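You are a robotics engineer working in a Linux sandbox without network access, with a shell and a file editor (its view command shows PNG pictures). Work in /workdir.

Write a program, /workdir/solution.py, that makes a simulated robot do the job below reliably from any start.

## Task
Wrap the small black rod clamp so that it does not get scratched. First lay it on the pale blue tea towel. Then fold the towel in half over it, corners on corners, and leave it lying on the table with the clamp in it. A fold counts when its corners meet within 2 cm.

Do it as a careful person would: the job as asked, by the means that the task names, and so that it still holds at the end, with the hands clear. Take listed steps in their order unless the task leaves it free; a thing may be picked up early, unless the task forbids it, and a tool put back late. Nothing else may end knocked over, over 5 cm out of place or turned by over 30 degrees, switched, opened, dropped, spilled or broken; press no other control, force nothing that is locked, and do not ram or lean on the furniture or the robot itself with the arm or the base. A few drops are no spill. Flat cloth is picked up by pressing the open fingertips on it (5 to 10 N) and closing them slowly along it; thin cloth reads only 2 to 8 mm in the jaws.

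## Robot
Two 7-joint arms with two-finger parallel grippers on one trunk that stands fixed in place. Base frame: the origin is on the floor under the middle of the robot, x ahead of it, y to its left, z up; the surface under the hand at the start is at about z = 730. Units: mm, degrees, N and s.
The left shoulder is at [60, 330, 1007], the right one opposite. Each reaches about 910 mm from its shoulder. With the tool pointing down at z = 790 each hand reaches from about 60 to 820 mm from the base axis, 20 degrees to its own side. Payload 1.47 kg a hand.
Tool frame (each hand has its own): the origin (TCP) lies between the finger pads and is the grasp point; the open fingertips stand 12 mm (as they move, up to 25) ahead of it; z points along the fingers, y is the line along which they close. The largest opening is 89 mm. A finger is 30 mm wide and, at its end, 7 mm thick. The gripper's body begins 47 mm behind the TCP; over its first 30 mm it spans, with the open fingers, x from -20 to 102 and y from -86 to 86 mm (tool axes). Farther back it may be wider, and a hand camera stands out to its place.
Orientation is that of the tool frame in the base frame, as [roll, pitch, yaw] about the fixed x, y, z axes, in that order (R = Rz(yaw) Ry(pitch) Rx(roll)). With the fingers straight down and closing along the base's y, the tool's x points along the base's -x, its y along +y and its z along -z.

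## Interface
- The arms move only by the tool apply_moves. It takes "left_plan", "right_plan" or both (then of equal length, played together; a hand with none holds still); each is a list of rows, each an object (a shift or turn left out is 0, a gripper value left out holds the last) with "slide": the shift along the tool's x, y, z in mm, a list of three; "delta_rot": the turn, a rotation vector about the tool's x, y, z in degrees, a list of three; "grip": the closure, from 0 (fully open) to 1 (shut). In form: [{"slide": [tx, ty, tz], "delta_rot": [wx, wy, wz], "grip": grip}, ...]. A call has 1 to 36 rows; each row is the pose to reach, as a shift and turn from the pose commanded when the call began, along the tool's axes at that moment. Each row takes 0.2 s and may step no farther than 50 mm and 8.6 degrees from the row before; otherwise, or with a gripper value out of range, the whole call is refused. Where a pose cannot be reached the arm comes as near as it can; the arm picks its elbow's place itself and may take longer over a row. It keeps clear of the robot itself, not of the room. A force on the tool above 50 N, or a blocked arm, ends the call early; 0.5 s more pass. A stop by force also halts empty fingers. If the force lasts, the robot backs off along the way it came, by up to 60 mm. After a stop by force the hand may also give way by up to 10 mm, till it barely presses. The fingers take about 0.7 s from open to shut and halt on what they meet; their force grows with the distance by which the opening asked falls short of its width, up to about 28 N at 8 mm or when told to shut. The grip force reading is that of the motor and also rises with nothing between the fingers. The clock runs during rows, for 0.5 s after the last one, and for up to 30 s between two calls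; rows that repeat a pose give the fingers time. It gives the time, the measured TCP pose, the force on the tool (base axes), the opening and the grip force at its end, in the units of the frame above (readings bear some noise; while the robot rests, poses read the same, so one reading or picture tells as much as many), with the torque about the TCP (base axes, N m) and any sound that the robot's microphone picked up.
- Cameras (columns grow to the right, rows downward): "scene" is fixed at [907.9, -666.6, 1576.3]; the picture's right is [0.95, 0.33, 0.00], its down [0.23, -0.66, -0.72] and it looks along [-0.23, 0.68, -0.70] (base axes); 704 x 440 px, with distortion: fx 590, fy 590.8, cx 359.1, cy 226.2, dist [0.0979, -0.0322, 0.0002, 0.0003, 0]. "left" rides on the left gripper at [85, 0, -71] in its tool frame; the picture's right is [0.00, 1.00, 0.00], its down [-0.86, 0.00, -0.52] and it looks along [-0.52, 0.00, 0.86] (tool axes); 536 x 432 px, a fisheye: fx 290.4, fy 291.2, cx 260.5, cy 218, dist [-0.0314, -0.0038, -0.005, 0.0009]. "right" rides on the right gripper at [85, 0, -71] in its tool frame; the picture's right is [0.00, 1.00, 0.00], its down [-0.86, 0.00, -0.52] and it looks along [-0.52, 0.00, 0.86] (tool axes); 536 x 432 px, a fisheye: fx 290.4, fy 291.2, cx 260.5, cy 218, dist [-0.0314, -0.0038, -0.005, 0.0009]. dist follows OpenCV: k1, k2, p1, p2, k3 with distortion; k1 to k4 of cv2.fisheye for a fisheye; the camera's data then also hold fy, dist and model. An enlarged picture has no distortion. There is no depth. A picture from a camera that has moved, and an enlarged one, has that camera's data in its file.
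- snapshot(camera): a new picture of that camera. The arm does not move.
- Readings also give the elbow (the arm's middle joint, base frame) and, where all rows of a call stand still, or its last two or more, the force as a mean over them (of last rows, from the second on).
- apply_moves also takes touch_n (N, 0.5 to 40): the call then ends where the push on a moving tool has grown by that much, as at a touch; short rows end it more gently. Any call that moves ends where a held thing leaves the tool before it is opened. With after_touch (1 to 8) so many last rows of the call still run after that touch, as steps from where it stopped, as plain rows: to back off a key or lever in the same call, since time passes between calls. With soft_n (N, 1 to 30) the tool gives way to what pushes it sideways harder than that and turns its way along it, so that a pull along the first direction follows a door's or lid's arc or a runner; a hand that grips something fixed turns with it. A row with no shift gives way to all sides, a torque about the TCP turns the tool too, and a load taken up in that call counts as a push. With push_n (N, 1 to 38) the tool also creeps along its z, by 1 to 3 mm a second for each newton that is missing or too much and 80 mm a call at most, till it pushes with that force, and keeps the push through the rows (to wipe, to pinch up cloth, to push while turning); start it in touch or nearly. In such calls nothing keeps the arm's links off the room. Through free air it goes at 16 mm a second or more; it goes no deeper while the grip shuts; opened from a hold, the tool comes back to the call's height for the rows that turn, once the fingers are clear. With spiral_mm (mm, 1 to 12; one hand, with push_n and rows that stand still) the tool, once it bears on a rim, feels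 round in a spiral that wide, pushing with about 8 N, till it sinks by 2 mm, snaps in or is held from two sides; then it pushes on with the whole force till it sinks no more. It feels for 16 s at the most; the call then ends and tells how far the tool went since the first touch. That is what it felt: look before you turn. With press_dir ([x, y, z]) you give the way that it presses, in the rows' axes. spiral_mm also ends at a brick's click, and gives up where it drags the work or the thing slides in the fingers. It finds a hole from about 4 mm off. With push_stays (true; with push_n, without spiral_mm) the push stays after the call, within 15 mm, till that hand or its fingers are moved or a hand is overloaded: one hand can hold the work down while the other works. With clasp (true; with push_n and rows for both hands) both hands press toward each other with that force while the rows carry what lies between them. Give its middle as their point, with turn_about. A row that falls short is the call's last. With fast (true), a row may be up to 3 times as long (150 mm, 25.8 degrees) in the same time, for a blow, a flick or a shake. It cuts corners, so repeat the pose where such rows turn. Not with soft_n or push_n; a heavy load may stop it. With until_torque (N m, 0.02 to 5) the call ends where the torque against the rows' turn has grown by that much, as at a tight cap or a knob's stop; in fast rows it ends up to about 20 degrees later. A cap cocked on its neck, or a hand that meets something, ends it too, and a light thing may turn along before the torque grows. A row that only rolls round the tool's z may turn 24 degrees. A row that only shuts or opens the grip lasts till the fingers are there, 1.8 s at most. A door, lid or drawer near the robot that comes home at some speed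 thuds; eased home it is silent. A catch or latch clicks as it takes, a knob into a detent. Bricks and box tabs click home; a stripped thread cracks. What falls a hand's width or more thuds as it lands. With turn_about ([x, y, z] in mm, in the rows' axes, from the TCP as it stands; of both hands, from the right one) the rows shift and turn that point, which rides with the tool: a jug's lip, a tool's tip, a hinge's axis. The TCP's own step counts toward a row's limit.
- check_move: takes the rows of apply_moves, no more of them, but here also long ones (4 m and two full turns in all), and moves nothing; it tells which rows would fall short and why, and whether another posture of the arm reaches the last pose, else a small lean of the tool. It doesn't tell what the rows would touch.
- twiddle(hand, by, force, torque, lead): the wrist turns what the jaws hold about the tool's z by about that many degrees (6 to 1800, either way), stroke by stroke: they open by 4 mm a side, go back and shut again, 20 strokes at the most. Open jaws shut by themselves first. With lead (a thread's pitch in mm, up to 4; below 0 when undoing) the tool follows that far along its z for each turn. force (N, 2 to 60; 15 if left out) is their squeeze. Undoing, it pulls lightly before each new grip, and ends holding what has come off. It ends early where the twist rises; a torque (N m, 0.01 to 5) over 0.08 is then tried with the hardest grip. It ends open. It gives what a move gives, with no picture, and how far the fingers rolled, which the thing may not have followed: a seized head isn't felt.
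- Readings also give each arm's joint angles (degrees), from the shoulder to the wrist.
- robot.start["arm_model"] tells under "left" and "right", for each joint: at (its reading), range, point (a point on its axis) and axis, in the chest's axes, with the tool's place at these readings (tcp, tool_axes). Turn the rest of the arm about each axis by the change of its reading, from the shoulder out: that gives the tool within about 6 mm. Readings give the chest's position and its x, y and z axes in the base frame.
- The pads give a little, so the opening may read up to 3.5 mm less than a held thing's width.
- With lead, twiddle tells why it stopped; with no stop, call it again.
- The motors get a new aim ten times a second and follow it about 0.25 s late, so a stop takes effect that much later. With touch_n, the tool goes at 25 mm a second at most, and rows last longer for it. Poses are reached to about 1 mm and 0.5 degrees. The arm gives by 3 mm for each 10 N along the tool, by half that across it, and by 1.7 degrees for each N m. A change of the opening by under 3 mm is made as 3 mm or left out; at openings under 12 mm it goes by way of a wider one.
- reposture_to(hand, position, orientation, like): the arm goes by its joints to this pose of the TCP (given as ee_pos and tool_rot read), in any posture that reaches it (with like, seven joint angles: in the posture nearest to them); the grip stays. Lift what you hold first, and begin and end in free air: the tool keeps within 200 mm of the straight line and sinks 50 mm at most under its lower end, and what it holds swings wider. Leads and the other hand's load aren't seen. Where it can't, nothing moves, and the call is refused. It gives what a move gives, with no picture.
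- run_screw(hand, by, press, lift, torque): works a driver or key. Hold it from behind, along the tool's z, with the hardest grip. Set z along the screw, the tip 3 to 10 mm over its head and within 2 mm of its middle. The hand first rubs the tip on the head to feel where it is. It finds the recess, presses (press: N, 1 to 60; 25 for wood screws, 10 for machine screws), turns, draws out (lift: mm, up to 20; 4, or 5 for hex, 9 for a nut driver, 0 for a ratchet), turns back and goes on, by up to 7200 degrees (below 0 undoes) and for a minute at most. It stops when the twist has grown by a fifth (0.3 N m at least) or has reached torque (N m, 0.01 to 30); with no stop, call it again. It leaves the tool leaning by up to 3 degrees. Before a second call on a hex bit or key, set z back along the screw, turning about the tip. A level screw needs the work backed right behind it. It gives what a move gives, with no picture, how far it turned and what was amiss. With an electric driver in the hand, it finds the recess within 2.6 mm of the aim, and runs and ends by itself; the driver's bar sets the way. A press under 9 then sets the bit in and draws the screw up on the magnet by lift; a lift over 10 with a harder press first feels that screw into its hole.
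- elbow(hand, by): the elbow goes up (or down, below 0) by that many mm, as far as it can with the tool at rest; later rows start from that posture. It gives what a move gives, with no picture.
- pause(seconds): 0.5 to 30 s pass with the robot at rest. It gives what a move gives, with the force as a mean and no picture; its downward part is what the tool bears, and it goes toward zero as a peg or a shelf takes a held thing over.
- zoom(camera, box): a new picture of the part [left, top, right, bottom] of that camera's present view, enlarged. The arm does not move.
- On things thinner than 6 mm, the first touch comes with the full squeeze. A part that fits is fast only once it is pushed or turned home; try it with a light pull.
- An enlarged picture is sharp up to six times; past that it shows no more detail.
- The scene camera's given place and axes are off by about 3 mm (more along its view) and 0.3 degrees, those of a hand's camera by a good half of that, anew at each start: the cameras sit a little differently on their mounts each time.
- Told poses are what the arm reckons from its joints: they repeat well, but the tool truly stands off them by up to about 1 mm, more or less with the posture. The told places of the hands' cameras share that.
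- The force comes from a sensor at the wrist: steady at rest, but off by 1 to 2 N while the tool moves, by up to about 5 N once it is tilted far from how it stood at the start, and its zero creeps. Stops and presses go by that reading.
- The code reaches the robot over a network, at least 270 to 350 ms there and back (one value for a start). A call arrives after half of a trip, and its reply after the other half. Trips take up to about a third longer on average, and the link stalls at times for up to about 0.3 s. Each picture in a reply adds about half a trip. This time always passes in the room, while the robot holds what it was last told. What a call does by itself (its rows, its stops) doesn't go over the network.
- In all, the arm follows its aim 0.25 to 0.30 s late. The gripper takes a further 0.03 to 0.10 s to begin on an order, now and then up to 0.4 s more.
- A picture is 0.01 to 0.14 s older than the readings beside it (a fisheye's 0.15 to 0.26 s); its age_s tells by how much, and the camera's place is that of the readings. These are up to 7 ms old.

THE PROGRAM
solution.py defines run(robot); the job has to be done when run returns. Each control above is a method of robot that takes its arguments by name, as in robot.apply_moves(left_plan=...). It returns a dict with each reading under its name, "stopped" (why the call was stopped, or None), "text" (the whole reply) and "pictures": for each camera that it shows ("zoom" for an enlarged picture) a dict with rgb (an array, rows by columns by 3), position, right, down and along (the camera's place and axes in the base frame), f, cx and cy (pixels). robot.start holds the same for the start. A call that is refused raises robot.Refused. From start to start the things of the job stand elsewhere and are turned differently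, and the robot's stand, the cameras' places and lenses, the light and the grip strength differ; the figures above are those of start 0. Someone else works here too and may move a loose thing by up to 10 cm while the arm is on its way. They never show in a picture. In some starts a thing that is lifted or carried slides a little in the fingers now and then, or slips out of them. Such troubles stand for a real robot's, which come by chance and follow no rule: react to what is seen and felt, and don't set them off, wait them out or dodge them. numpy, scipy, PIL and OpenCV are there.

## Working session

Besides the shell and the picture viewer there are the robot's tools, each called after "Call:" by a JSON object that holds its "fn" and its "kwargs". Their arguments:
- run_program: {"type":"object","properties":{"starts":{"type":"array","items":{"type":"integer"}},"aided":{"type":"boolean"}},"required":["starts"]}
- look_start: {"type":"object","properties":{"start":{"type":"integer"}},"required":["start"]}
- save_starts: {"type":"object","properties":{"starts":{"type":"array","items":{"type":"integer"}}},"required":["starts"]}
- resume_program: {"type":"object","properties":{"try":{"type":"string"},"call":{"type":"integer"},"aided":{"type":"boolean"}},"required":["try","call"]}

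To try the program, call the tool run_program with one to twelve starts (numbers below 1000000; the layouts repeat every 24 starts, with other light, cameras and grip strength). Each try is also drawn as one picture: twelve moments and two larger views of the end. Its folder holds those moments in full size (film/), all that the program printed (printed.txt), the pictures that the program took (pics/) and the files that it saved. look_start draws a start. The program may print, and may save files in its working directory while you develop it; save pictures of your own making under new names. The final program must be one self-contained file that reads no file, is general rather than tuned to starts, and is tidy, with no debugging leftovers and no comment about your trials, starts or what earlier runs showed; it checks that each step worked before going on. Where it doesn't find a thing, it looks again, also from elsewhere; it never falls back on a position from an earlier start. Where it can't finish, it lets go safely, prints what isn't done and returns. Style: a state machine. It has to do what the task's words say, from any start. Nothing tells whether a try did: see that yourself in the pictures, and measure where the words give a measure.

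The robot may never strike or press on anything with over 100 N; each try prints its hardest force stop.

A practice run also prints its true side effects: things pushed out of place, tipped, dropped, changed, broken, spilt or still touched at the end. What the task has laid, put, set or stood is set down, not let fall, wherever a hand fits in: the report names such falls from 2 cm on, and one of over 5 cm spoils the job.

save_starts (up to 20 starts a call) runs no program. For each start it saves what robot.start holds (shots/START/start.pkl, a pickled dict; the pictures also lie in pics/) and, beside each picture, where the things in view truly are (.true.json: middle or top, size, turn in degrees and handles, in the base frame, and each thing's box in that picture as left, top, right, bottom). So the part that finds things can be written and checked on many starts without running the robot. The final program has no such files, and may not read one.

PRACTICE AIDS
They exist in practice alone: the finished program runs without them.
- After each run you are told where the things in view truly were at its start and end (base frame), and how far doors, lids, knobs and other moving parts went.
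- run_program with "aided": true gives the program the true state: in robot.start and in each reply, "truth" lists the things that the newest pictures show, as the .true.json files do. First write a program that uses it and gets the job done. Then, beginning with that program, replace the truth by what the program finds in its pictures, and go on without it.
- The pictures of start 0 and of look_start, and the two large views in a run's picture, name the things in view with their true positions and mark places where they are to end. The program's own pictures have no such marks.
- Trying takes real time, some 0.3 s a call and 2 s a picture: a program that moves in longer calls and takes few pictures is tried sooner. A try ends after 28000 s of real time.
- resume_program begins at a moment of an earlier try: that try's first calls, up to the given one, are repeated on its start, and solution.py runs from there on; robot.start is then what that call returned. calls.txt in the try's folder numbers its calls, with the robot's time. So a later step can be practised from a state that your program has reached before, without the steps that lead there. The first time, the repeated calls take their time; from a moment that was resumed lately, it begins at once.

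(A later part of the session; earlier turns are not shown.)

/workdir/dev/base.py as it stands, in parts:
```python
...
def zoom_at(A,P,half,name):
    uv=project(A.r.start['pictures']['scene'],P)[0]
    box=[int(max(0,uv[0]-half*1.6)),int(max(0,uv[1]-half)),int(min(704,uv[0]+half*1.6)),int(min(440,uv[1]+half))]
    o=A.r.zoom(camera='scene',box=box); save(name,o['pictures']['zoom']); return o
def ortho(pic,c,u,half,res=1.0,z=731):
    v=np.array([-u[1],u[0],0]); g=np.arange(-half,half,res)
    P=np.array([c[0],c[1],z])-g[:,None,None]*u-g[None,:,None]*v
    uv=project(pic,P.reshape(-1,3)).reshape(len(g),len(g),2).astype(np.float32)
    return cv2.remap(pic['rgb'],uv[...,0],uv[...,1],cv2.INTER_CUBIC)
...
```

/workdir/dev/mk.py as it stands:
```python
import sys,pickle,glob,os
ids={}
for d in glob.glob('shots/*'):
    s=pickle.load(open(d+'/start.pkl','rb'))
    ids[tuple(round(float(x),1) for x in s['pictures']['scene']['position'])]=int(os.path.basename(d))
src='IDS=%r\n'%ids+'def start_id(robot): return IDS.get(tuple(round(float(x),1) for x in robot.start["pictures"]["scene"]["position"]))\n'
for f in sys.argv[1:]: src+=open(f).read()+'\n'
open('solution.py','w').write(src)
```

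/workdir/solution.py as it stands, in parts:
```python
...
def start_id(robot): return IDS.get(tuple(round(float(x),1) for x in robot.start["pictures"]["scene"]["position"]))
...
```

```bash
cd /workdir && cat dev/e5.py && cat dev/e6.py && cat dev/show.py && cat mont.py && cat tab.py && nproc && free -g
```

```text
DEF=dict(t0=35,t1=0,iu=7,d=6,W=48,relz=15,over=0,arc=60,push=7,ten=2.0,drag=0,og=0.55)
VAR={2:dict(),26:dict(relz=30),4:dict(t1=-15,drag=60),28:dict(t1=-25,drag=100),6:dict(t0=42,t1=-15,drag=70,relz=25),18:dict(t1=-15,drag=70,ten=0)}
def run(robot):
    A=Arms(robot)
    V=dict(DEF,**VAR[start_id(robot)]); print('variant',VAR[start_id(robot)])
    def look(tag):
        o=robot.snapshot(camera='scene'); A.truth=o['truth']; t=A.towel(); return np.array(t['own_corners'])
    def side(tag):
        p=(A.pose('left')[0]+A.pose('right')[0])/2
        o=zoom_at(A,p+[0,0,20],55 if np.linalg.norm(p-robot.start['pictures']['scene']['position'])>1400 else 85,tag); A.truth=o['truth']; return np.array(A.towel()['own_corners'])
    C=np.array(A.towel()['own_corners'])
    c=C.mean(0)
    N={'left':C[1],'right':C[2]}; F={'left':C[0],'right':C[3]}
    u=(F['left']+F['right']-N['left']-N['right']); u/=np.linalg.norm(u); v=np.array([-u[1],u[0],0]); yaw=np.degrees(np.arctan2(u[1],u[0]))
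    B=np.stack([u,v,[0,0,1]])
    sg={'left':-1,'right':1}
    W=V['W']; TIP=np.array([15,0,24.])
    def at(p,t): R=down(yaw,t,yaw); return (np.array(p)-R.apply(TIP),R)
    def tip(h): p,R=A.pose(h); return p+R.apply(TIP)
    G={h:N[h]+u*V['iu']+v*sg[h]*(V['d']+W/2) for h in HANDS}
    g0=1-W/89; t0=V['t0']
    A.go({h:at(G[h]+[0,0,120],t0) for h in HANDS},grip=g0,tag='above')
    A.go({h:at(G[h]+[0,0,5],t0) for h in HANDS},tag='near')
    pd=[float(x) for x in A.pose('left')[1].inv().apply([0,0,-1])]
    A.play({h:[(*A.pose(h),None)]*8 for h in HANDS},push_n=V['push'],press_dir=pd,tag='press')
    print('contact',ints([(tip(h)-N[h])@B.T for h in HANDS]),[A.last[h+'_wrist_torque'] for h in HANDS])
    n=int(W/4)
    A.play({h:[(A.pose(h)[0]+v*sg[h]*W/2*s,A.pose(h)[1],g0+(1-g0)*s) for s in list(np.linspace(0,1,n+1)[1:])+[1,1]] for h in HANDS},push_n=V['push'],press_dir=pd,tag='close')
    K=side('z0'); print('pinched',[A.last[h+'_grip_width'] for h in HANDS],'moved',ints((K-C)@B.T))
    o=A.go({h:at(tip(h)+u*(10 if not V['drag'] else 0)+[0,0,45],t0) for h in HANDS},step=10,tag='lift')
    if min(A.last[h+'_grip_width'] for h in HANDS)<0.3: print('lost',[A.last[h+'_grip_width'] for h in HANDS]); return
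    for k in range(8):
        ten=(np.array(A.last['right_force'])-A.last['left_force'])@v/2
        if ten>V['ten']*0.7-0.5*(V['ten']==0): break
        A.go({h:(A.pose(h)[0]-v*sg[h]*2,A.pose(h)[1]) for h in HANDS},tag='spread')
    if V['drag']: A.go({h:at(tip(h)-u*V['drag'],t0-15) for h in HANDS},step=12,tag='drag'); t0-=15
    P0={h:tip(h) for h in HANDS}
    span=np.linalg.norm(P0['left']-P0['right'])
    print('lifted',[A.last[h+'_grip_width'] for h in HANDS],'tension',round(ten,1),'span',round(span),k)
    K=side('z1')
    F={'left':K[0],'right':K[3]}; mid=(F['left']+F['right'])/2
    w=(F['left']-F['right']); w/=np.linalg.norm(w)
    E={h:mid-w*sg[h]*span/2+u*(V['over']-20) for h in HANDS}
    ways={h:[] for h in HANDS}
    for s in np.linspace(0,1,25)[1:]:
        for h in HANDS:
            p=P0[h]+(E[h]-P0[h])*s; p[2]=P0[h][2]*(1-s)+(731+V['relz'])*s+V['arc']*np.sin(np.pi*s)
            ways[h].append((*at(p,t0+(V['t1']-t0)*min(1,s*1.5)),None))
    o=A.play(ways,'carry')
    K=side('z2'); print('carried',[A.last[h+'_grip_width'] for h in HANDS],o['stopped'],ints(np.array([K[1]-K[0],K[2]-K[3]])@B.T),'short',ints([np.linalg.norm(A.pose(h)[0]-ways[h][-1][0]) for h in HANDS]))
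    Pr={h:tip(h) for h in HANDS}
    A.play({h:[(*A.pose(h),g) for g in np.linspace(0.9,V['og'],4)] for h in HANDS},'open')
    A.go({h:(A.pose(h)[0]+[0,0,80],A.pose(h)[1]) for h in HANDS},step=15,tag='up')
    c2=c-u*V['drag']
    A.go({'left':(np.array([450,350,1000]),down(0)),'right':(c2+[90,0,270],down(0))},step=45,tag='away')
    pic=robot.zoom(camera='right',box=[70,0,450,300])['pictures']['zoom']
    pickle.dump(pic,open('end.pkl','wb'))
    K=look('z3')
    cv2.imwrite('end.png',ortho(pic,c2+u*70,u,180,0.6)[100:480,:,::-1])
    print('RESULT',ints(np.array([K[1]-K[0],K[2]-K[3]])@B.T),'bottom moved',ints(np.array([K[0]-F['left'],K[3]-F['right']])@B.T),'rel hand',ints(np.array([K[1]-Pr['left'],K[2]-Pr['right']])@B.T))
def run(robot):
    A=Arms(robot)
    yaw=9.6; u=np.array([np.cos(np.radians(yaw)),np.sin(np.radians(yaw)),0]); v=np.array([-u[1],u[0],0]); B=np.stack([u,v,[0,0,1]])
    def look():
        o=robot.snapshot(camera='scene'); A.truth=o['truth']; t=A.towel(); return np.array(t['own_corners'])
    def end(tag,c):
        A.go({'left':(np.array([450,350,1000]),down(0)),'right':(np.r_[c[:2],731]+[-10,0,270],down(0))},step=45,tag='away')
        pic=robot.zoom(camera='right',box=[70,0,450,300])['pictures']['zoom']
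        cv2.imwrite(tag+'.png',ortho(pic,c-u*50,u,180,0.6)[100:480,:,::-1])
    K=look(); c=(K[0]+K[3])/2
    rep=lambda tag,K,K0:print(tag,ints(np.array([K[1]-K[0],K[2]-K[3]])@B.T),'bottom',ints((K-K0)[[0,3]]@B.T),[A.last[h+'_force'] for h in HANDS])
    rep('start',K,K)
    R=down(yaw); S={'left':1,'right':-1}
    P={'left':K[0]-u*18-v*72,'right':K[3]-u*18+v*72}
    A.go({h:(P[h]+[0,0,160],R) for h in HANDS},grip=1); A.go({h:(P[h]+[0,0,31],R) for h in HANDS})
    A.play({h:[(*A.pose(h),None)]*10 for h in HANDS},push_n=3,tag='press')
    rep('pressed',look(),K)
    for k in range(4):
        A.go({h:(A.pose(h)[0]+v*S[h]*20,R) for h in HANDS},step=3,push_n=3,tag='drag')
        rep('dragged',look(),K)
    A.go({h:(A.pose(h)[0]+[0,0,80],R) for h in HANDS},step=15)
    rep('up',look(),K)
    end('a',c)
    # hand outline
    cam=robot.start['pictures']['scene']['position'] if 'scene' in robot.start['pictures'] else robot.snapshot(camera='scene')['pictures']['scene']['position']
    p=np.array([520,-100,950.]); d=cam-p; d/=np.linalg.norm(d)
    z=np.array([0,0,-1.]); z-=d*(z@d); z/=np.linalg.norm(z); R=Rot.from_matrix(np.stack([np.cross(d,z),d,z],1))
    A.go({'left':(np.array([330,630,1030.]),down(0)),'right':(p,R)},grip=0.46)
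    p,R=A.pose('right'); A.r.start['pictures']['scene']=robot.snapshot(camera='scene')['pictures']['scene']
    pic=zoom_at(A,p+R.apply([30,0,-110]),60,'hz')['pictures']['zoom']
    gx=np.arange(-130,230,.5); gz=np.arange(-270,50,.5)
    Q=np.stack(np.broadcast_arrays(gx[None,:],0,gz[:,None]),-1).reshape(-1,3)
    uv=project(pic,p+R.apply(Q)).reshape(len(gz),len(gx),2).astype(np.float32)
    im=cv2.remap(pic['rgb'],uv[...,0],uv[...,1],cv2.INTER_CUBIC)[...,::-1].copy()
    for x in range(-100,230,50): cv2.line(im,((x+130)*2,0),((x+130)*2,999),(0,0,255),1); cv2.putText(im,str(x),((x+130)*2,12),0,.45,(0,255,255))
    for z in range(-250,50,50): cv2.line(im,(0,(z+270)*2),(999,(z+270)*2),(0,0,255),1); cv2.putText(im,str(z),(0,(z+270)*2),0,.45,(0,255,255))
    cv2.imwrite('hand.png',im)
import sys,glob,re
from mont import *
run=sys.argv[1]; names=sys.argv[2].split(','); cols=int(sys.argv[3]); sc=float(sys.argv[4])
ds=sorted(glob.glob(f'runs/{run}_start*'),key=lambda d:int(d.split('start')[-1]))
if len(sys.argv)>5: ds=[f'runs/{run}_start{k}' for k in sys.argv[5].split(',')]
ims=[];lab=[]
for d in ds:
    for n in names:
        f=glob.glob(f'{d}/{n}.png')
        im=cv2.imread(sorted(f)[-1]) if f else None
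        ims.append(im if im is not None else np.zeros((9,9,3),np.uint8)); lab.append(d.split('start')[-1]+' '+n)
mont(ims,cols,'v/a.png',sc,lab)
import sys,cv2,numpy as np
def mont(ims,cols,out,scale=1.0,labels=None):
    h=max(i.shape[0] for i in ims); w=max(i.shape[1] for i in ims)
    rows=(len(ims)+cols-1)//cols
    M=np.zeros((rows*h,cols*w,3),np.uint8)
    for k,i in enumerate(ims):
        i=i.copy()
        if labels: cv2.putText(i,str(labels[k]),(5,25),0,0.8,(0,255,255),2)
        M[(k//cols)*h:(k//cols)*h+i.shape[0],(k%cols)*w:(k%cols)*w+i.shape[1]]=i
    if scale!=1: M=cv2.resize(M,None,fx=scale,fy=scale,interpolation=cv2.INTER_AREA)
    cv2.imwrite(out,M)
import json,pickle,numpy as np
for i in range(40):
    T={}
    th=[]
    for c in ('scene','left','right'):
        for t in json.load(open(f'shots/{i}/pics/000_{c}.true.json'))['things']:
            k=(t['name'],tuple(t.get('centre',t.get('top'))))
            if k not in T: T[k]=t
    s=pickle.load(open(f'shots/{i}/start.pkl','rb'))
    cl=[t for t in T.values() if t['name']=='rod clamp']
    tw=[t for t in T.values() if t['name']=='tea towel'][0]
    tb=[t for t in T.values() if 'table' in t['name']][0]
    C=np.array(tw['corners'])[:,:2]
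    sides=np.linalg.norm(C-np.roll(C,1,0),axis=1).round()
    e=C[1]-C[0]
    mugs=[t['centre'][:2] for t in T.values() if t['name']=='mug']
    print(i,'clamp',[(c['centre'],c['size'],c['yaw'],c['tilt']) for c in cl],'towel',tw['centre'],sides,round(np.degrees(np.arctan2(e[1],e[0]))),'table',tb['top'],tb['yaw'],'dmug',round(min(np.linalg.norm(np.array(m)-cl[0]['centre'][:2]) for m in mugs)))
    if i<24: print('      L',s['left_ee_pos'],s['left_tool_rot'],'R',s['right_ee_pos'],s['right_tool_rot'],mugs, set(t['name'] for t in T.values())-{'mug','rod clamp','tea towel','flask cup','vacuum flask','tea table top'})
2
               total        used        free      shared  buff/cache   available
Mem:               3           0           3           0           0           3
Swap:              0           0           0
```

View /workdir/start0/pics/000_scene.png

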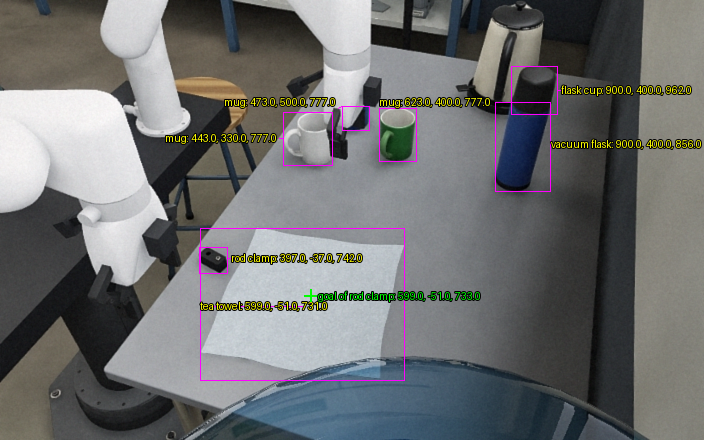

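```bash
cd /workdir && python3 dev/show.py 008 z0,z1,z2,end 4 0.6 28,4,6 && ls runs/008_start28 && cat runs/008_start28/printed.txt && python3 -c "
import pickle,json
s=pickle.load(open('shots/0/start.pkl','rb'))
print(s.keys()); print(json.dumps(s['arm_model'])); print(s['text'][:3000])"
```

```text
calls.txt
end.pkl
end.png
film
film.png
log.txt
pics
printed.txt
solution.py
z0.png
z1.png
z2.png
variant {'t1': -25, 'drag': 100}
contact [[8, -30, 0], [8, 29, -1]] [[0.03, 0.05, 0.02], [0.0, -0.02, -0.02]]
pinched [2.5, 2.5] moved [[-13, 1, 0], [2, -48, -1], [2, 53, 0], [-15, 1, 0]]
lifted [2.5, 2.5] tension 1.6 span 199 1
carried [2.5, 2.9] None [[-36, -33, 13], [-26, 55, 19]] short [1, 1]
RESULT [[-11, -32, 22], [10, 20, 19]] bottom moved [[11, 7, 0], [4, 7, 0]] rel hand [[22, 28, 8], [33, -25, 5]]
dict_keys(['stopped', 'text', 't', 'left_ee_pos', 'left_tool_rot', 'left_force', 'left_wrist_torque', 'left_grip_width', 'left_gripper_force', 'left_joint angles', 'left_elbow', 'right_ee_pos', 'right_tool_rot', 'right_force', 'right_wrist_torque', 'right_grip_width', 'right_gripper_force', 'right_joint angles', 'right_elbow', 'chest position', 'chest axes', 'pictures', 'arm_model'])
{"left": {"at": [-24.91, 31.31, 55.27, 91.57, -26.8, 71.35, -144.83], "range": [[-175.0, 175.0], [-116.0, 118.0], [-175.0, 175.0], [-3.0, 181.0], [-175.0, 175.0], [-95.0, 178.0], [-175.0, 175.0]], "point": [[60.0, 330.0, 0.0], [60.0, 330.0, 0.0], [198.1, 394.1, 250.3], [239.5, 365.8, 234.8], [542.9, 194.5, 191.0], [542.9, 194.5, 191.0], [605.0, 150.7, 94.0]], "axis": [[0.0, 0.0, -1.0], [-0.4212, 0.9069, 0.0], [-0.4713, -0.2189, -0.8543], [0.3969, 0.8124, -0.4271], [-0.7744, 0.5462, 0.3193], [0.5764, 0.8172, 0.0001], [-0.0005, 0.0002, 1.0]], "slides": [false, false, false, false, false, false, false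], "tcp": [605.1, 150.7, -55.8], "tool_axes": [[-1.0, 0.0004, -0.0005], [0.0004, 1.0, -0.0002], [0.0005, -0.0002, -1.0]]}, "right": {"at": [83.73, -28.45, -66.4, 127.77, -28.26, 67.19, -148.09], "range": [[-175.0, 175.0], [-116.0, 118.0], [-175.0, 175.0], [-3.0, 181.0], [-175.0, 175.0], [-95.0, 178.0], [-175.0, 175.0]], "point": [[60.0, -330.0, 0.0], [60.0, -330.0, 0.0], [44.8, -468.8, 257.6], [94.6, -455.6, 267.6], [404.4, -305.8, 197.8], [404.4, -305.8, 197.8], [468.9, -265.6, 100.8]], "axis": [[0.0, 0.0, 1.0], [-0.994, 0.1092, 0.0], [-0.052, -0.4736, 0.8792], [-0.31, 0.8446, 0.4366], [0.7823, 0.4875, -0.3877], [-0.5289, 0.8487, 0.0001], [0.0, 0.0001, -1.0]], "slides": [false, false, false, false, false, false, false], "tcp": [468.9, -265.6, -49.0], "tool_axes": [[-1.0, -0.0004, 0.0], [-0.0004, 1.0, 0.0001], [0.0, 0.0001, -1.0]]}}
t: 0.0
left_ee_pos: [605.2, 150.6, 951.2]
left_tool_rot: [-180.0, 0.0, 180.0]
left_force: [0.0, 0.0, 0.0]
left_wrist_torque: [0.0, 0.0, 0.0]
left_grip_width: 88.7
left_gripper_force: 0.0
left_joint angles: [-24.9, 31.3, 55.3, 91.6, -26.8, 71.3, -144.8]
left_elbow: [240.1, 366.1, 1241.8]
right_ee_pos: [468.9, -265.9, 957.9]
right_tool_rot: [180.0, 0.0, -180.0]
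right_force: [0.0, 0.0, 0.0]
right_wrist_torque: [0.0, 0.0, 0.0]
right_grip_width: 88.7
right_gripper_force: 0.0
right_joint angles: [83.7, -28.5, -66.4, 127.8, -28.3, 67.2, -148.1]
right_elbow: [93.8, -456.0, 1274.9]
chest position: [0.1, 0.1, 1007.0]
chest axes: [[1.0, -0.0004, 0.0], [0.0004, 1.0, 0.0], [0.0, 0.0, 1.0]]
```

View /workdir/v/a.png

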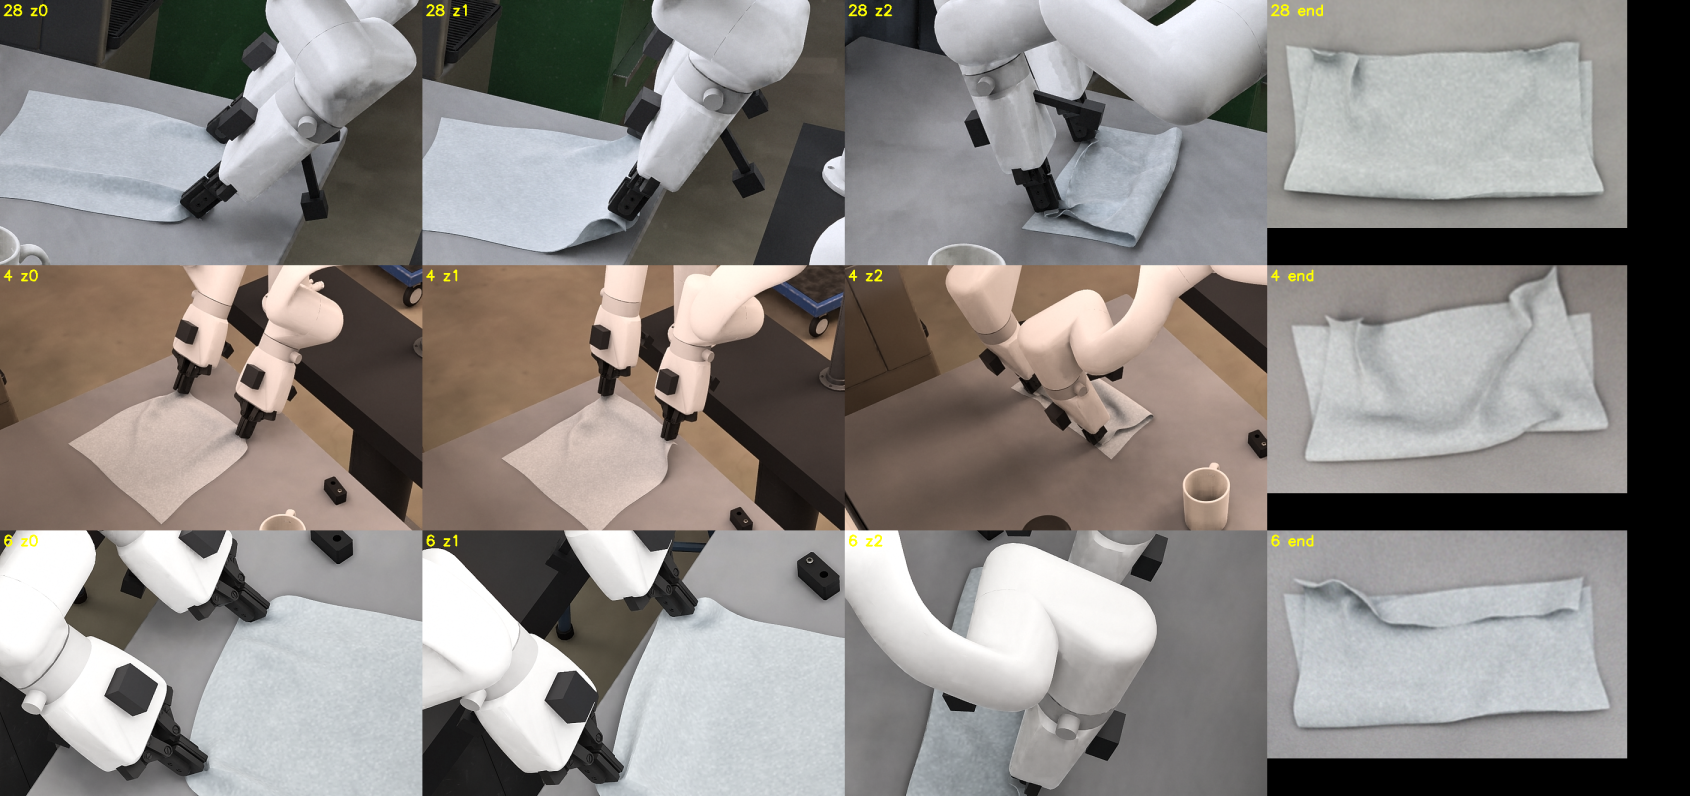

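```bash
cd /workdir && cat > dev/b2.py <<'EOF'
import numpy as np, cv2, pickle, json, builtins
from scipy.spatial.transform import Rotation as Rot
np.set_printoptions(precision=1, suppress=True, linewidth=200)
HANDS=('left','right'); SIDE={'left':1,'right':-1}
SH={'left':np.array([60,330,1007.]),'right':np.array([60,-330,1007.])}
UP=np.array([0,0,1.])
def log(*a):
    with open('log.txt','a') as f: builtins.print(*a,file=f)
def wrap(a): return (a+180)%360-180
def rot(yaw,pitch=0.): return Rot.from_euler('ZYX',[yaw,-pitch,180],degrees=True)
def az(h,p): return np.degrees(np.arctan2(p[1]-SH[h][1],p[0]-SH[h][0]))
def stretch(h,p,R):
    z=R.apply([0,0,1]); w=p-247*z-SH[h]; a=w@z
    return np.hypot(a,np.linalg.norm(w-a*z)-76)
def ints(a): return np.round(a).astype(int).tolist()
class Arms:
    def __init__(s,robot):
        s.r=robot; s.last=robot.start; s.truth=robot.start.get('truth'); s.n=0
    def pose(s,h):
        return np.array(s.last[h+'_ee_pos'],float), Rot.from_euler('xyz',s.last[h+'_tool_rot'],degrees=True)
    def ypr(s,h):
        p,R=s.pose(h); y,pi,_=R.as_euler('ZYX',degrees=True)
        return p,az(h,p)+wrap(y-az(h,p)),-pi
    def note(s,o,tag=''):
        s.last=o; s.n+=1
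        log(s.n,tag,'t',o['t'],'stop',o['stopped'])
        for h in HANDS: log('     ',h,o[h+'_ee_pos'],ints(s.ypr(h)[1:]),'F',o[h+'_force'],'w',o[h+'_grip_width'],ints(o[h+'_joint angles']),'st',round(stretch(h,*s.pose(h))))
        return o
    def rows(s,h,way):
        p0,R0=s.pose(h); out=[]
        for p,R,g in way:
            r={'slide':[float(v) for v in R0.inv().apply(np.array(p)-p0)],'delta_rot':[float(v) for v in (R0.inv()*R).as_rotvec(degrees=True)]}
            if g is not None: r['grip']=float(g)
            out.append(r)
        return out
    def play(s,ways,tag='',**kw):
        n=len(next(iter(ways.values())))
        for i in range(0,n,36):
            o=s.note(s.r.apply_moves(**{h+'_plan':s.rows(h,w[i:i+36]) for h,w in ways.items()},**kw),tag)
            if o['stopped']: print('STOP',tag,o['stopped']); break
        if not kw:
            e=[np.linalg.norm(s.pose(h)[0]-w[-1][0]) for h,w in ways.items()]
            if max(e)>4 and not o['stopped']: print('SHORT',tag,ints(e),[round(stretch(h,*w[-1][:2])) for h,w in ways.items()])
        return o
    def go(s,goals,step=40,tag='',grip=None,about=np.zeros(3),**kw):
        """goals: hand -> (point, yaw, pitch)"""
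        n=1; S={}
        for h,(p,y,t) in goals.items():
            p0,y0,t0=s.ypr(h); p0=p0+s.pose(h)[1].apply(about); p=np.array(p,float); y=az(h,p)+wrap(y-az(h,p))
            S[h]=(np.r_[p0,y0,t0],np.r_[p,y,t])
            n=max(n,int(np.ceil(np.linalg.norm(p-p0)/step)),int(np.ceil(np.hypot(y-y0,t-t0)/7.5)))
        ways={h:[] for h in goals}
        for h,(a,b) in S.items():
            for k in range(1,n+1):
                q=a+(b-a)*k/n; R=rot(q[3],q[4]); ways[h].append((q[:3]-R.apply(about),R,grip))
        return s.play(ways,tag,**kw)
    def shift(s,d,**kw):
        return s.go({h:(s.ypr(h)[0]+d[h],*s.ypr(h)[1:]) for h in d},**kw)
    def thing(s,name):
        T=s.truth
        if isinstance(T,dict): T=T.get('things',T)
        return [t for t in T if t['name']==name]
    def corners(s,o=None):
        o=o or s.r.snapshot(camera='scene'); s.truth=o['truth']
        return np.array(s.thing('tea towel')[0]['own_corners'])
def save(name,pic):
    cv2.imwrite(name+'.png',pic['rgb'][...,::-1])
EOF
sed -n '/^def project/,/^def ints/p' dev/base.py | head -n -1 >> dev/b2.py
cat > dev/e7.py <<'EOF'
DEF=dict(t0=50,t1=-35,iu=7,d=6,W=48,low=6,short=27,arc=60,push=7,ow=60,lift=45)
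VAR={2:dict(),4:dict(t0=58),6:dict(t0=42),0:dict(),3:dict(t1=-30),12:dict(low=16)}
def place_clamp(A,robot,goal):
    k=A.thing('rod clamp')[0]; p=np.array(k['centre']); h='left'
    a=az(h,p); y=a+(k['yaw']-a+90)%180-90
    lean=15
    A.go({'left':([430,330,1020],-170,0),'right':([430,-330,1020],170,0)},tag='out')
    A.go({'left':([430,330,1020],0,0),'right':([430,-330,1020],0,0)},tag='turn')
    A.go({h:(np.r_[p[:2],930],y,lean)},grip=0.35,tag='over clamp')
    A.go({h:(np.r_[p[:2],764]-rot(y,lean).apply([0,0,1])*[20,20,0],y,lean)},tag='at clamp')
    A.play({h:[(*A.pose(h),1.0)]*2},'grip')
    A.shift({h:UP*30},step=10,tag='lift')
    y=az(h,goal); g=goal-rot(y,lean).apply([0,0,1])*[20,20,0]
    A.go({h:(np.r_[A.pose(h)[0][:2],880],*A.ypr(h)[1:])},step=15,tag='lift')
    A.go({h:(np.r_[g[:2],880],y,lean)},step=25,tag='over goal')
    A.go({h:(np.r_[g[:2],774],y,lean)},tag='low')
    A.go({h:(np.r_[g[:2],757],y,lean)},step=3,touch_n=4,tag='touch')
    A.play({h:[(*A.pose(h),0.55)]*2},'open')
    A.go({h:(np.r_[g[:2],880],y,lean)},tag='up')
def run(robot):
    A=Arms(robot)
    V=dict(DEF,**VAR[start_id(robot)]); print('variant',VAR[start_id(robot)])
    def side(tag):
        p=(A.pose('left')[0]+A.pose('right')[0])/2
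        o=zoom_at(A,p+[0,0,20],55 if np.linalg.norm(p-robot.start['pictures']['scene']['position'])>1400 else 85,tag); return A.corners(o)
    def hands(tag):
        for h in HANDS: save(tag+h[0],robot.snapshot(camera=h)['pictures'][h])
    C=A.corners(robot.start); c=C.mean(0)
    N={'left':C[1],'right':C[2]}
    u=(C[0]+C[3]-C[1]-C[2]); u/=np.linalg.norm(u); v=np.array([-u[1],u[0],0]); yaw=np.degrees(np.arctan2(u[1],u[0]))
    B=np.stack([u,v,UP]); S=SIDE
    err=lambda K:ints(np.array([K[1]-K[0],K[2]-K[3]])@B.T)
    width=lambda:[A.last[h+'_grip_width'] for h in HANDS]
    place_clamp(A,robot,c+u*55)
    W=V['W']; TIP=np.array([-15,0,24.]); t0=V['t0']; t1=V['t1']
    def tip(h): p,R=A.pose(h); return p+R.apply(TIP)
    G={h:N[h]+u*V['iu']-v*S[h]*(V['d']+W/2) for h in HANDS}
    g0=1-W/89
    A.go({h:(G[h]+UP*110,yaw,t0) for h in HANDS},grip=g0,about=TIP,tag='above')
    A.go({h:(G[h]+UP*5,yaw,t0) for h in HANDS},about=TIP,tag='near')
    pd=[float(x) for x in A.pose('left')[1].inv().apply(-UP)]
    A.play({h:[(*A.pose(h),None)]*8 for h in HANDS},push_n=V['push'],press_dir=pd,tag='press')
    print('contact',ints([(tip(h)-N[h])@B.T for h in HANDS]))
    n=int(W/4)
    A.play({h:[(A.pose(h)[0]-v*S[h]*W/2*s,A.pose(h)[1],g0+(1-g0)*s) for s in list(np.linspace(0,1,n+1)[1:])+[1,1]] for h in HANDS},push_n=V['push'],press_dir=pd,tag='close')
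    K=side('z0'); print('pinched',width(),'moved',ints((K-C)@B.T)); hands('a')
    A.shift({h:UP*V['lift'] for h in HANDS},step=10,tag='lift')
    if min(width())<0.3: print('lost',width()); return
    span=np.linalg.norm(tip('left')-tip('right'))
    relz=731+V['low']+30*np.sin(np.radians(-t1))
    def ends(K):
        mid=(K[0]+K[3])/2; w=K[0]-K[3]; w/=np.linalg.norm(w)
        return {h:np.r_[(mid+w*S[h]*span/2-u*V['short'])[:2],relz] for h in HANDS}
    E=ends(K); R1=rot(yaw,t1)
    drag=next(d for d in range(0,300,5) if max(stretch(h,E[h]-u*d-R1.apply(TIP),R1) for h in HANDS)<630)
    t0=min(t0,20)
    A.go({h:(tip(h)-u*drag,yaw,t0) for h in HANDS},step=12,about=TIP,tag='drag')
    K1=side('z1'); print('drag',drag,'far moved',ints((K1-K)[[0,3]]@B.T),width())
    E=ends(K1); P0={h:tip(h) for h in HANDS}
    ways={h:[] for h in HANDS}
    for s in np.linspace(0,1,25)[1:]:
        for h in HANDS:
            p=P0[h]+(E[h]-P0[h])*s+UP*V['arc']*np.sin(np.pi*s); R=rot(yaw,t0+(t1-t0)*min(1,s*1.5))
            ways[h].append((p-R.apply(TIP),R,None))
    A.play(ways,'carry')
    K=side('z2'); print('carried',width(),err(K)); hands('b')
    A.play({h:[(A.pose(h)[0]+v*S[h]*w/2*0.7,A.pose(h)[1],1-w/89) for w in np.linspace(12,V['ow'],6)] for h in HANDS},'open')
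    K=A.corners(); print('opened',err(K)); hands('c')
    A.shift({h:UP*70 for h in HANDS},step=12,tag='up')
    K=A.corners(); print('FOLD',err(K),'bottom',ints((K-K1)[[0,3]]@B.T))
    P={'left':K[0]-u*18-v*72,'right':K[3]-u*18+v*72}
    A.go({h:(P[h]+UP*110,yaw,0) for h in HANDS},grip=1); hands('d')
    A.go({h:(P[h]+UP*31,yaw,0) for h in HANDS})
    A.play({h:[(*A.pose(h),None)]*10 for h in HANDS},push_n=3,tag='press')
    A.shift({h:v*S[h]*57 for h in HANDS},step=3,push_n=3,tag='iron')
    A.shift({h:UP*80 for h in HANDS},step=15)
    K=A.corners(); c2=(K[0]+K[3])/2-u*60
    A.go({'left':([450,350,1000],0,0),'right':(c2+[-30,0,250],yaw,30)},tag='away')
    pic=robot.zoom(camera='right',box=[70,60,450,360])['pictures']['zoom']
    cv2.imwrite('end.png',ortho(pic,c2,u,180,0.6)[100:500,:,::-1])
    print('RESULT',err(K),'bottom',ints((K-K1)[[0,3]]@B.T))
EOF
python3 dev/mk.py dev/b2.py dev/e7.py
```

```text
(no output)
```

Call:
{"fn": "run_program", "kwargs": {"starts": [2,4,6,0,3,12], "aided": true}}

```text
start 2: the program ran to its end; ended at 47 s after 20 calls; force stops 0; side effects: tea towel is still touched; picture: runs/011_start2/film.png
truly, at the start (base frame, mm): rod clamp middle [347.0, 319.0, 742.0], turned 28.0 degrees; tea towel middle [549.0, -51.0, 731.0], its own corners [[678.0, 129.0, 731.0], [380.0, 79.0, 731.0], [425.0, -222.0, 731.0], [723.0, -171.0, 731.0]], 100% lying open; tea table top top [665.0, 300.0, 730.0], turned -90.0 degrees; mug middle [470.0, 369.0, 777.0], turned -140.0 degrees; mug middle [650.0, 439.0, 777.0], turned -100.0 degrees; mug middle [500.0, 539.0, 777.0], turned 180.0 degrees
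truly, at the end (base frame, mm): rod clamp middle [334.0, 306.0, 742.0], turned 23.0 degrees; tea towel middle [547.0, -42.0, 736.0], its own corners [[665.0, 144.0, 731.0], [392.0, 31.0, 756.0], [426.0, -212.0, 731.0], [723.0, -155.0, 731.0]], 98% lying open; tea table top top [665.0, 300.0, 730.0], turned -90.0 degrees; mug middle [470.0, 369.0, 777.0], turned -140.0 degrees
variant {}
contact [[9, -32, -2], [7, 30, -2]]
pinched [2.8, 0.0] moved [[-3, 13, 0], [1, -41, 0], [10, 4, 0], [10, 12, 0]]
lost [2.4, 0.0]

start 4: the program ran to its end; ended at 77 s after 42 calls; force stops 0; side effects: none; picture: runs/011_start4/film.png
truly, at the start (base frame, mm): rod clamp middle [352.0, 212.0, 742.0], turned 81.0 degrees; tea towel middle [549.0, -101.0, 731.0], its own corners [[678.0, 79.0, 731.0], [380.0, 29.0, 731.0], [425.0, -272.0, 731.0], [723.0, -221.0, 731.0]], 100% lying open; tea table top top [665.0, 250.0, 730.0], turned -90.0 degrees; mug middle [525.0, 280.0, 777.0], turned -140.0 degrees; mug middle [556.0, 450.0, 777.0], turned 180.0 degrees; mug middle [706.0, 350.0, 777.0], turned -100.0 degrees; flask cup middle [850.0, 350.0, 962.0], turned -90.0 degrees; vacuum flask middle [850.0, 350.0, 856.0], turned -90.0 degrees
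truly, at the end (base frame, mm): rod clamp middle [358.0, 146.0, 742.0], turned 81.0 degrees; tea towel middle [498.0, -145.0, 735.0], its own corners [[608.0, 42.0, 731.0], [334.0, -82.0, 732.0], [516.0, -295.0, 735.0], [619.0, -249.0, 731.0]], 72% lying open; tea table top top [665.0, 250.0, 730.0], turned -90.0 degrees; mug middle [525.0, 280.0, 777.0], turned -140.0 degrees; mug middle [556.0, 450.0, 777.0], turned 180.0 degrees; mug middle [706.0, 350.0, 777.0], turned -100.0 degrees; flask cup middle [850.0, 350.0, 962.0], turned -90.0 degrees; vacuum flask middle [850.0, 350.0, 856.0], turned -90.0 degrees
variant {'t0': 58}
contact [[8, -31, 0], [8, 29, 0]]
pinched [2.1, 2.4] moved [[-18, 6, 0], [0, -50, 0], [6, 52, -1], [-12, 5, 0]]
STOP lift stopped in row 4 (left hand): the held thing left the tool; the commanded pose is now the measured one
drag 120 far moved [[-36, -83, 0], [-140, -65, 0]] [0.3, 2.4]
SHORT carry [98, 78] [728, 617]
carried [0.3, 2.4] [[-299, -16, 3], [-82, 66, 69]]
opened [[-300, -14, 1], [-106, 13, 1]]
FOLD [[-300, -14, 1], [-106, 13, 1]] bottom [[-2, 3, 0], [9, -1, 0]]
RESULT [[-291, -76, 1], [-109, -28, 4]] bottom [[-21, 52, 0], [45, 49, 0]]

start 6: the program ran to its end; ended at 74 s after 42 calls; force stops 0; side effects: none; picture: runs/011_start6/film.png
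truly, at the start (base frame, mm): rod clamp middle [436.0, 205.0, 742.0], turned 155.0 degrees; tea towel middle [549.0, -1.0, 731.0], its own corners [[678.0, 179.0, 731.0], [380.0, 129.0, 731.0], [425.0, -172.0, 731.0], [723.0, -121.0, 731.0]], 100% lying open; tea table top top [665.0, 350.0, 730.0], turned -90.0 degrees; mug middle [569.0, 380.0, 777.0], turned -140.0 degrees; mug middle [599.0, 550.0, 777.0], turned 180.0 degrees; mug middle [749.0, 450.0, 777.0], turned -100.0 degrees; flask cup middle [850.0, 450.0, 962.0], turned -90.0 degrees; vacuum flask middle [850.0, 450.0, 856.0], turned -90.0 degrees
truly, at the end (base frame, mm): rod clamp middle [453.0, -1.0, 743.0], turned 151.0 degrees; tea towel middle [438.0, -8.0, 733.0], its own corners [[513.0, 167.0, 731.0], [439.0, 126.0, 751.0], [490.0, -133.0, 741.0], [570.0, -128.0, 731.0]], 65% lying open; tea table top top [665.0, 350.0, 730.0], turned -90.0 degrees; mug middle [569.0, 380.0, 777.0], turned -140.0 degrees; mug middle [599.0, 550.0, 777.0], turned 180.0 degrees; mug middle [749.0, 450.0, 777.0], turned -100.0 degrees; flask cup middle [850.0, 450.0, 962.0], turned -90.0 degrees; vacuum flask middle [850.0, 450.0, 856.0], turned -90.0 degrees
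variant {'t0': 42}
STOP touch stopped in row 4 (left hand): the force on the tool changed by as much as was asked; the commanded pose now lies on the row's line, as far along as the tool got
contact [[8, -31, 0], [8, 30, -1]]
pinched [2.5, 2.0] moved [[-14, 2, 0], [2, -48, -1], [2, 54, -1], [-13, 1, 0]]
drag 145 far moved [[-153, 14, 0], [-152, 15, 0]] [2.5, 2.0]
SHORT carry [126, 129] [563, 622]
carried [2.5, 2.0] [[-135, -45, 82], [-145, 46, 95]]
opened [[-81, -28, 20], [-78, 12, 9]]
SHORT up [24, 36] [462, 500]
FOLD [[-81, -28, 20], [-78, 12, 9]] bottom [[1, 1, 0], [9, 0, 0]]
RESULT [[-80, -28, 20], [-80, 8, 10]] bottom [[2, 0, 0], [13, 3, 0]]

start 0: the program ran to its end; ended at 75 s after 42 calls; force stops 0; side effects: none; picture: runs/011_start0/film.png
truly, at the start (base frame, mm): rod clamp middle [397.0, -37.0, 742.0], turned -14.0 degrees; tea towel middle [599.0, -51.0, 731.0], its own corners [[728.0, 129.0, 731.0], [430.0, 79.0, 731.0], [475.0, -222.0, 731.0], [773.0, -171.0, 731.0]], 100% lying open; tea table top top [715.0, 300.0, 730.0], turned -90.0 degrees; mug middle [443.0, 330.0, 777.0], turned -140.0 degrees; mug middle [623.0, 400.0, 777.0], turned -100.0 degrees; flask cup middle [900.0, 400.0, 962.0], turned -90.0 degrees; vacuum flask middle [900.0, 400.0, 856.0], turned -90.0 degrees; mug middle [473.0, 500.0, 777.0], turned 180.0 degrees
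truly, at the end (base frame, mm): rod clamp middle [472.0, -48.0, 743.0], turned -27.0 degrees; tea towel middle [455.0, -54.0, 735.0], its own corners [[525.0, 124.0, 731.0], [445.0, 81.0, 739.0], [521.0, -170.0, 737.0], [583.0, -170.0, 731.0]], 62% lying open; tea table top top [715.0, 300.0, 730.0], turned -90.0 degrees; mug middle [443.0, 330.0, 777.0], turned -140.0 degrees; mug middle [473.0, 500.0, 777.0], turned 180.0 degrees; mug middle [623.0, 400.0, 777.0], turned -100.0 degrees
variant {}
STOP touch stopped in row 6 (left hand): the force on the tool changed by as much as was asked; the commanded pose now lies on the row's line, as far along as the tool got
contact [[8, -31, 0], [8, 29, 0]]
pinched [2.3, 2.9] moved [[-12, 1, 0], [3, -45, 0], [6, 53, -1], [-12, 0, 0]]
SHORT lift [4, 4] [319, 222]
drag 175 far moved [[-189, 25, 0], [-178, 25, 0]] [2.3, 2.3]
SHORT carry [113, 125] [592, 626]
carried [2.3, 2.3] [[-125, -47, 79], [-132, 43, 91]]
opened [[-88, -27, 7], [-61, 16, 5]]
SHORT up [23, 35] [513, 514]
FOLD [[-88, -27, 7], [-61, 16, 5]] bottom [[2, 0, 0], [0, 0, 0]]
RESULT [[-86, -29, 8], [-61, 10, 6]] bottom [[1, 3, 0], [3, 8, 0]]

start 3: the program ran to its end; ended at 82 s after 42 calls; force stops 0; side effects: none; picture: runs/011_start3/film.png
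truly, at the start (base frame, mm): rod clamp middle [763.0, 228.0, 742.0], turned 135.0 degrees; tea towel middle [649.0, -1.0, 731.0], its own corners [[778.0, 179.0, 731.0], [480.0, 129.0, 731.0], [525.0, -172.0, 731.0], [823.0, -121.0, 731.0]], 100% lying open; tea table top top [765.0, 350.0, 730.0], turned -90.0 degrees; mug middle [506.0, 380.0, 777.0], turned -140.0 degrees; mug middle [686.0, 450.0, 777.0], turned -100.0 degrees; mug middle [536.0, 550.0, 777.0], turned 180.0 degrees
truly, at the end (base frame, mm): rod clamp middle [758.0, 227.0, 742.0], turned 139.0 degrees; tea towel middle [514.0, -39.0, 733.0], its own corners [[570.0, 126.0, 731.0], [558.0, 117.0, 747.0], [608.0, -169.0, 731.0], [597.0, -176.0, 731.0]], 52% lying open; tea table top top [765.0, 350.0, 730.0], turned -90.0 degrees; mug middle [506.0, 380.0, 777.0], turned -140.0 degrees; mug middle [536.0, 550.0, 777.0], turned 180.0 degrees; mug middle [686.0, 450.0, 777.0], turned -100.0 degrees
variant {'t1': -30}
STOP lift stopped in row 3 (left hand): the held thing left the tool; the commanded pose is now the measured one
contact [[8, -30, -1], [8, 31, -1]]
pinched [2.4, 2.4] moved [[-3, -16, 0], [8, -53, 0], [-7, 54, -1], [-21, -16, 0]]
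SHORT lift [4, 4] [312, 285]
drag 210 far moved [[-220, -3, 0], [-222, -3, 0]] [2.4, 2.4]
carried [2.4, 2.4] [[-43, -49, 23], [-32, 55, 36]]
opened [[-40, -38, 34], [-14, 32, 38]]
FOLD [[-17, -38, 23], [13, 33, 9]] bottom [[12, -3, 0], [7, 0, 0]]
RESULT [[-13, -7, 16], [12, 5, 0]] bottom [[8, 2, 0], [11, 2, 0]]

start 12: the program ran to its end; ended at 79 s after 42 calls; force stops 0; side effects: none; picture: runs/011_start12/film.png
truly, at the start (base frame, mm): rod clamp middle [564.0, 238.0, 742.0], turned -7.0 degrees; tea towel middle [599.0, -51.0, 731.0], its own corners [[728.0, 129.0, 731.0], [430.0, 79.0, 731.0], [475.0, -222.0, 731.0], [773.0, -171.0, 731.0]], 100% lying open; tea table top top [715.0, 300.0, 730.0], turned -90.0 degrees; mug middle [431.0, 330.0, 777.0], turned -140.0 degrees; mug middle [461.0, 500.0, 777.0], turned 180.0 degrees; mug middle [612.0, 400.0, 777.0], turned -100.0 degrees
truly, at the end (base frame, mm): rod clamp middle [471.0, -64.0, 743.0], turned -30.0 degrees; tea towel middle [460.0, -73.0, 734.0], its own corners [[532.0, 103.0, 731.0], [471.0, 55.0, 751.0], [522.0, -195.0, 737.0], [581.0, -193.0, 731.0]], 60% lying open; tea table top top [715.0, 300.0, 730.0], turned -90.0 degrees; mug middle [431.0, 330.0, 777.0], turned -140.0 degrees; mug middle [461.0, 500.0, 777.0], turned 180.0 degrees; mug middle [612.0, 400.0, 777.0], turned -100.0 degrees
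variant {'low': 16}
STOP touch stopped in row 6 (left hand): the force on the tool changed by as much as was asked; the commanded pose now lies on the row's line, as far along as the tool got
contact [[9, -29, 0], [7, 30, 0]]
pinched [3.2, 2.9] moved [[-8, -2, 0], [3, -46, -1], [1, 52, -1], [-16, -2, 0]]
SHORT lift [4, 3] [321, 222]
drag 175 far moved [[-190, 9, 0], [-180, 9, 0]] [2.3, 2.9]
SHORT carry [109, 122] [603, 620]
carried [2.3, 2.9] [[-127, -38, 86], [-133, 50, 101]]
opened [[-70, -36, 20], [-58, 15, 5]]
SHORT up [35, 47] [523, 510]
FOLD [[-70, -36, 20], [-58, 15, 5]] bottom [[1, 1, 0], [0, 0, 0]]
RESULT [[-68, -37, 20], [-59, 8, 6]] bottom [[1, 0, 0], [3, 4, 0]]
```

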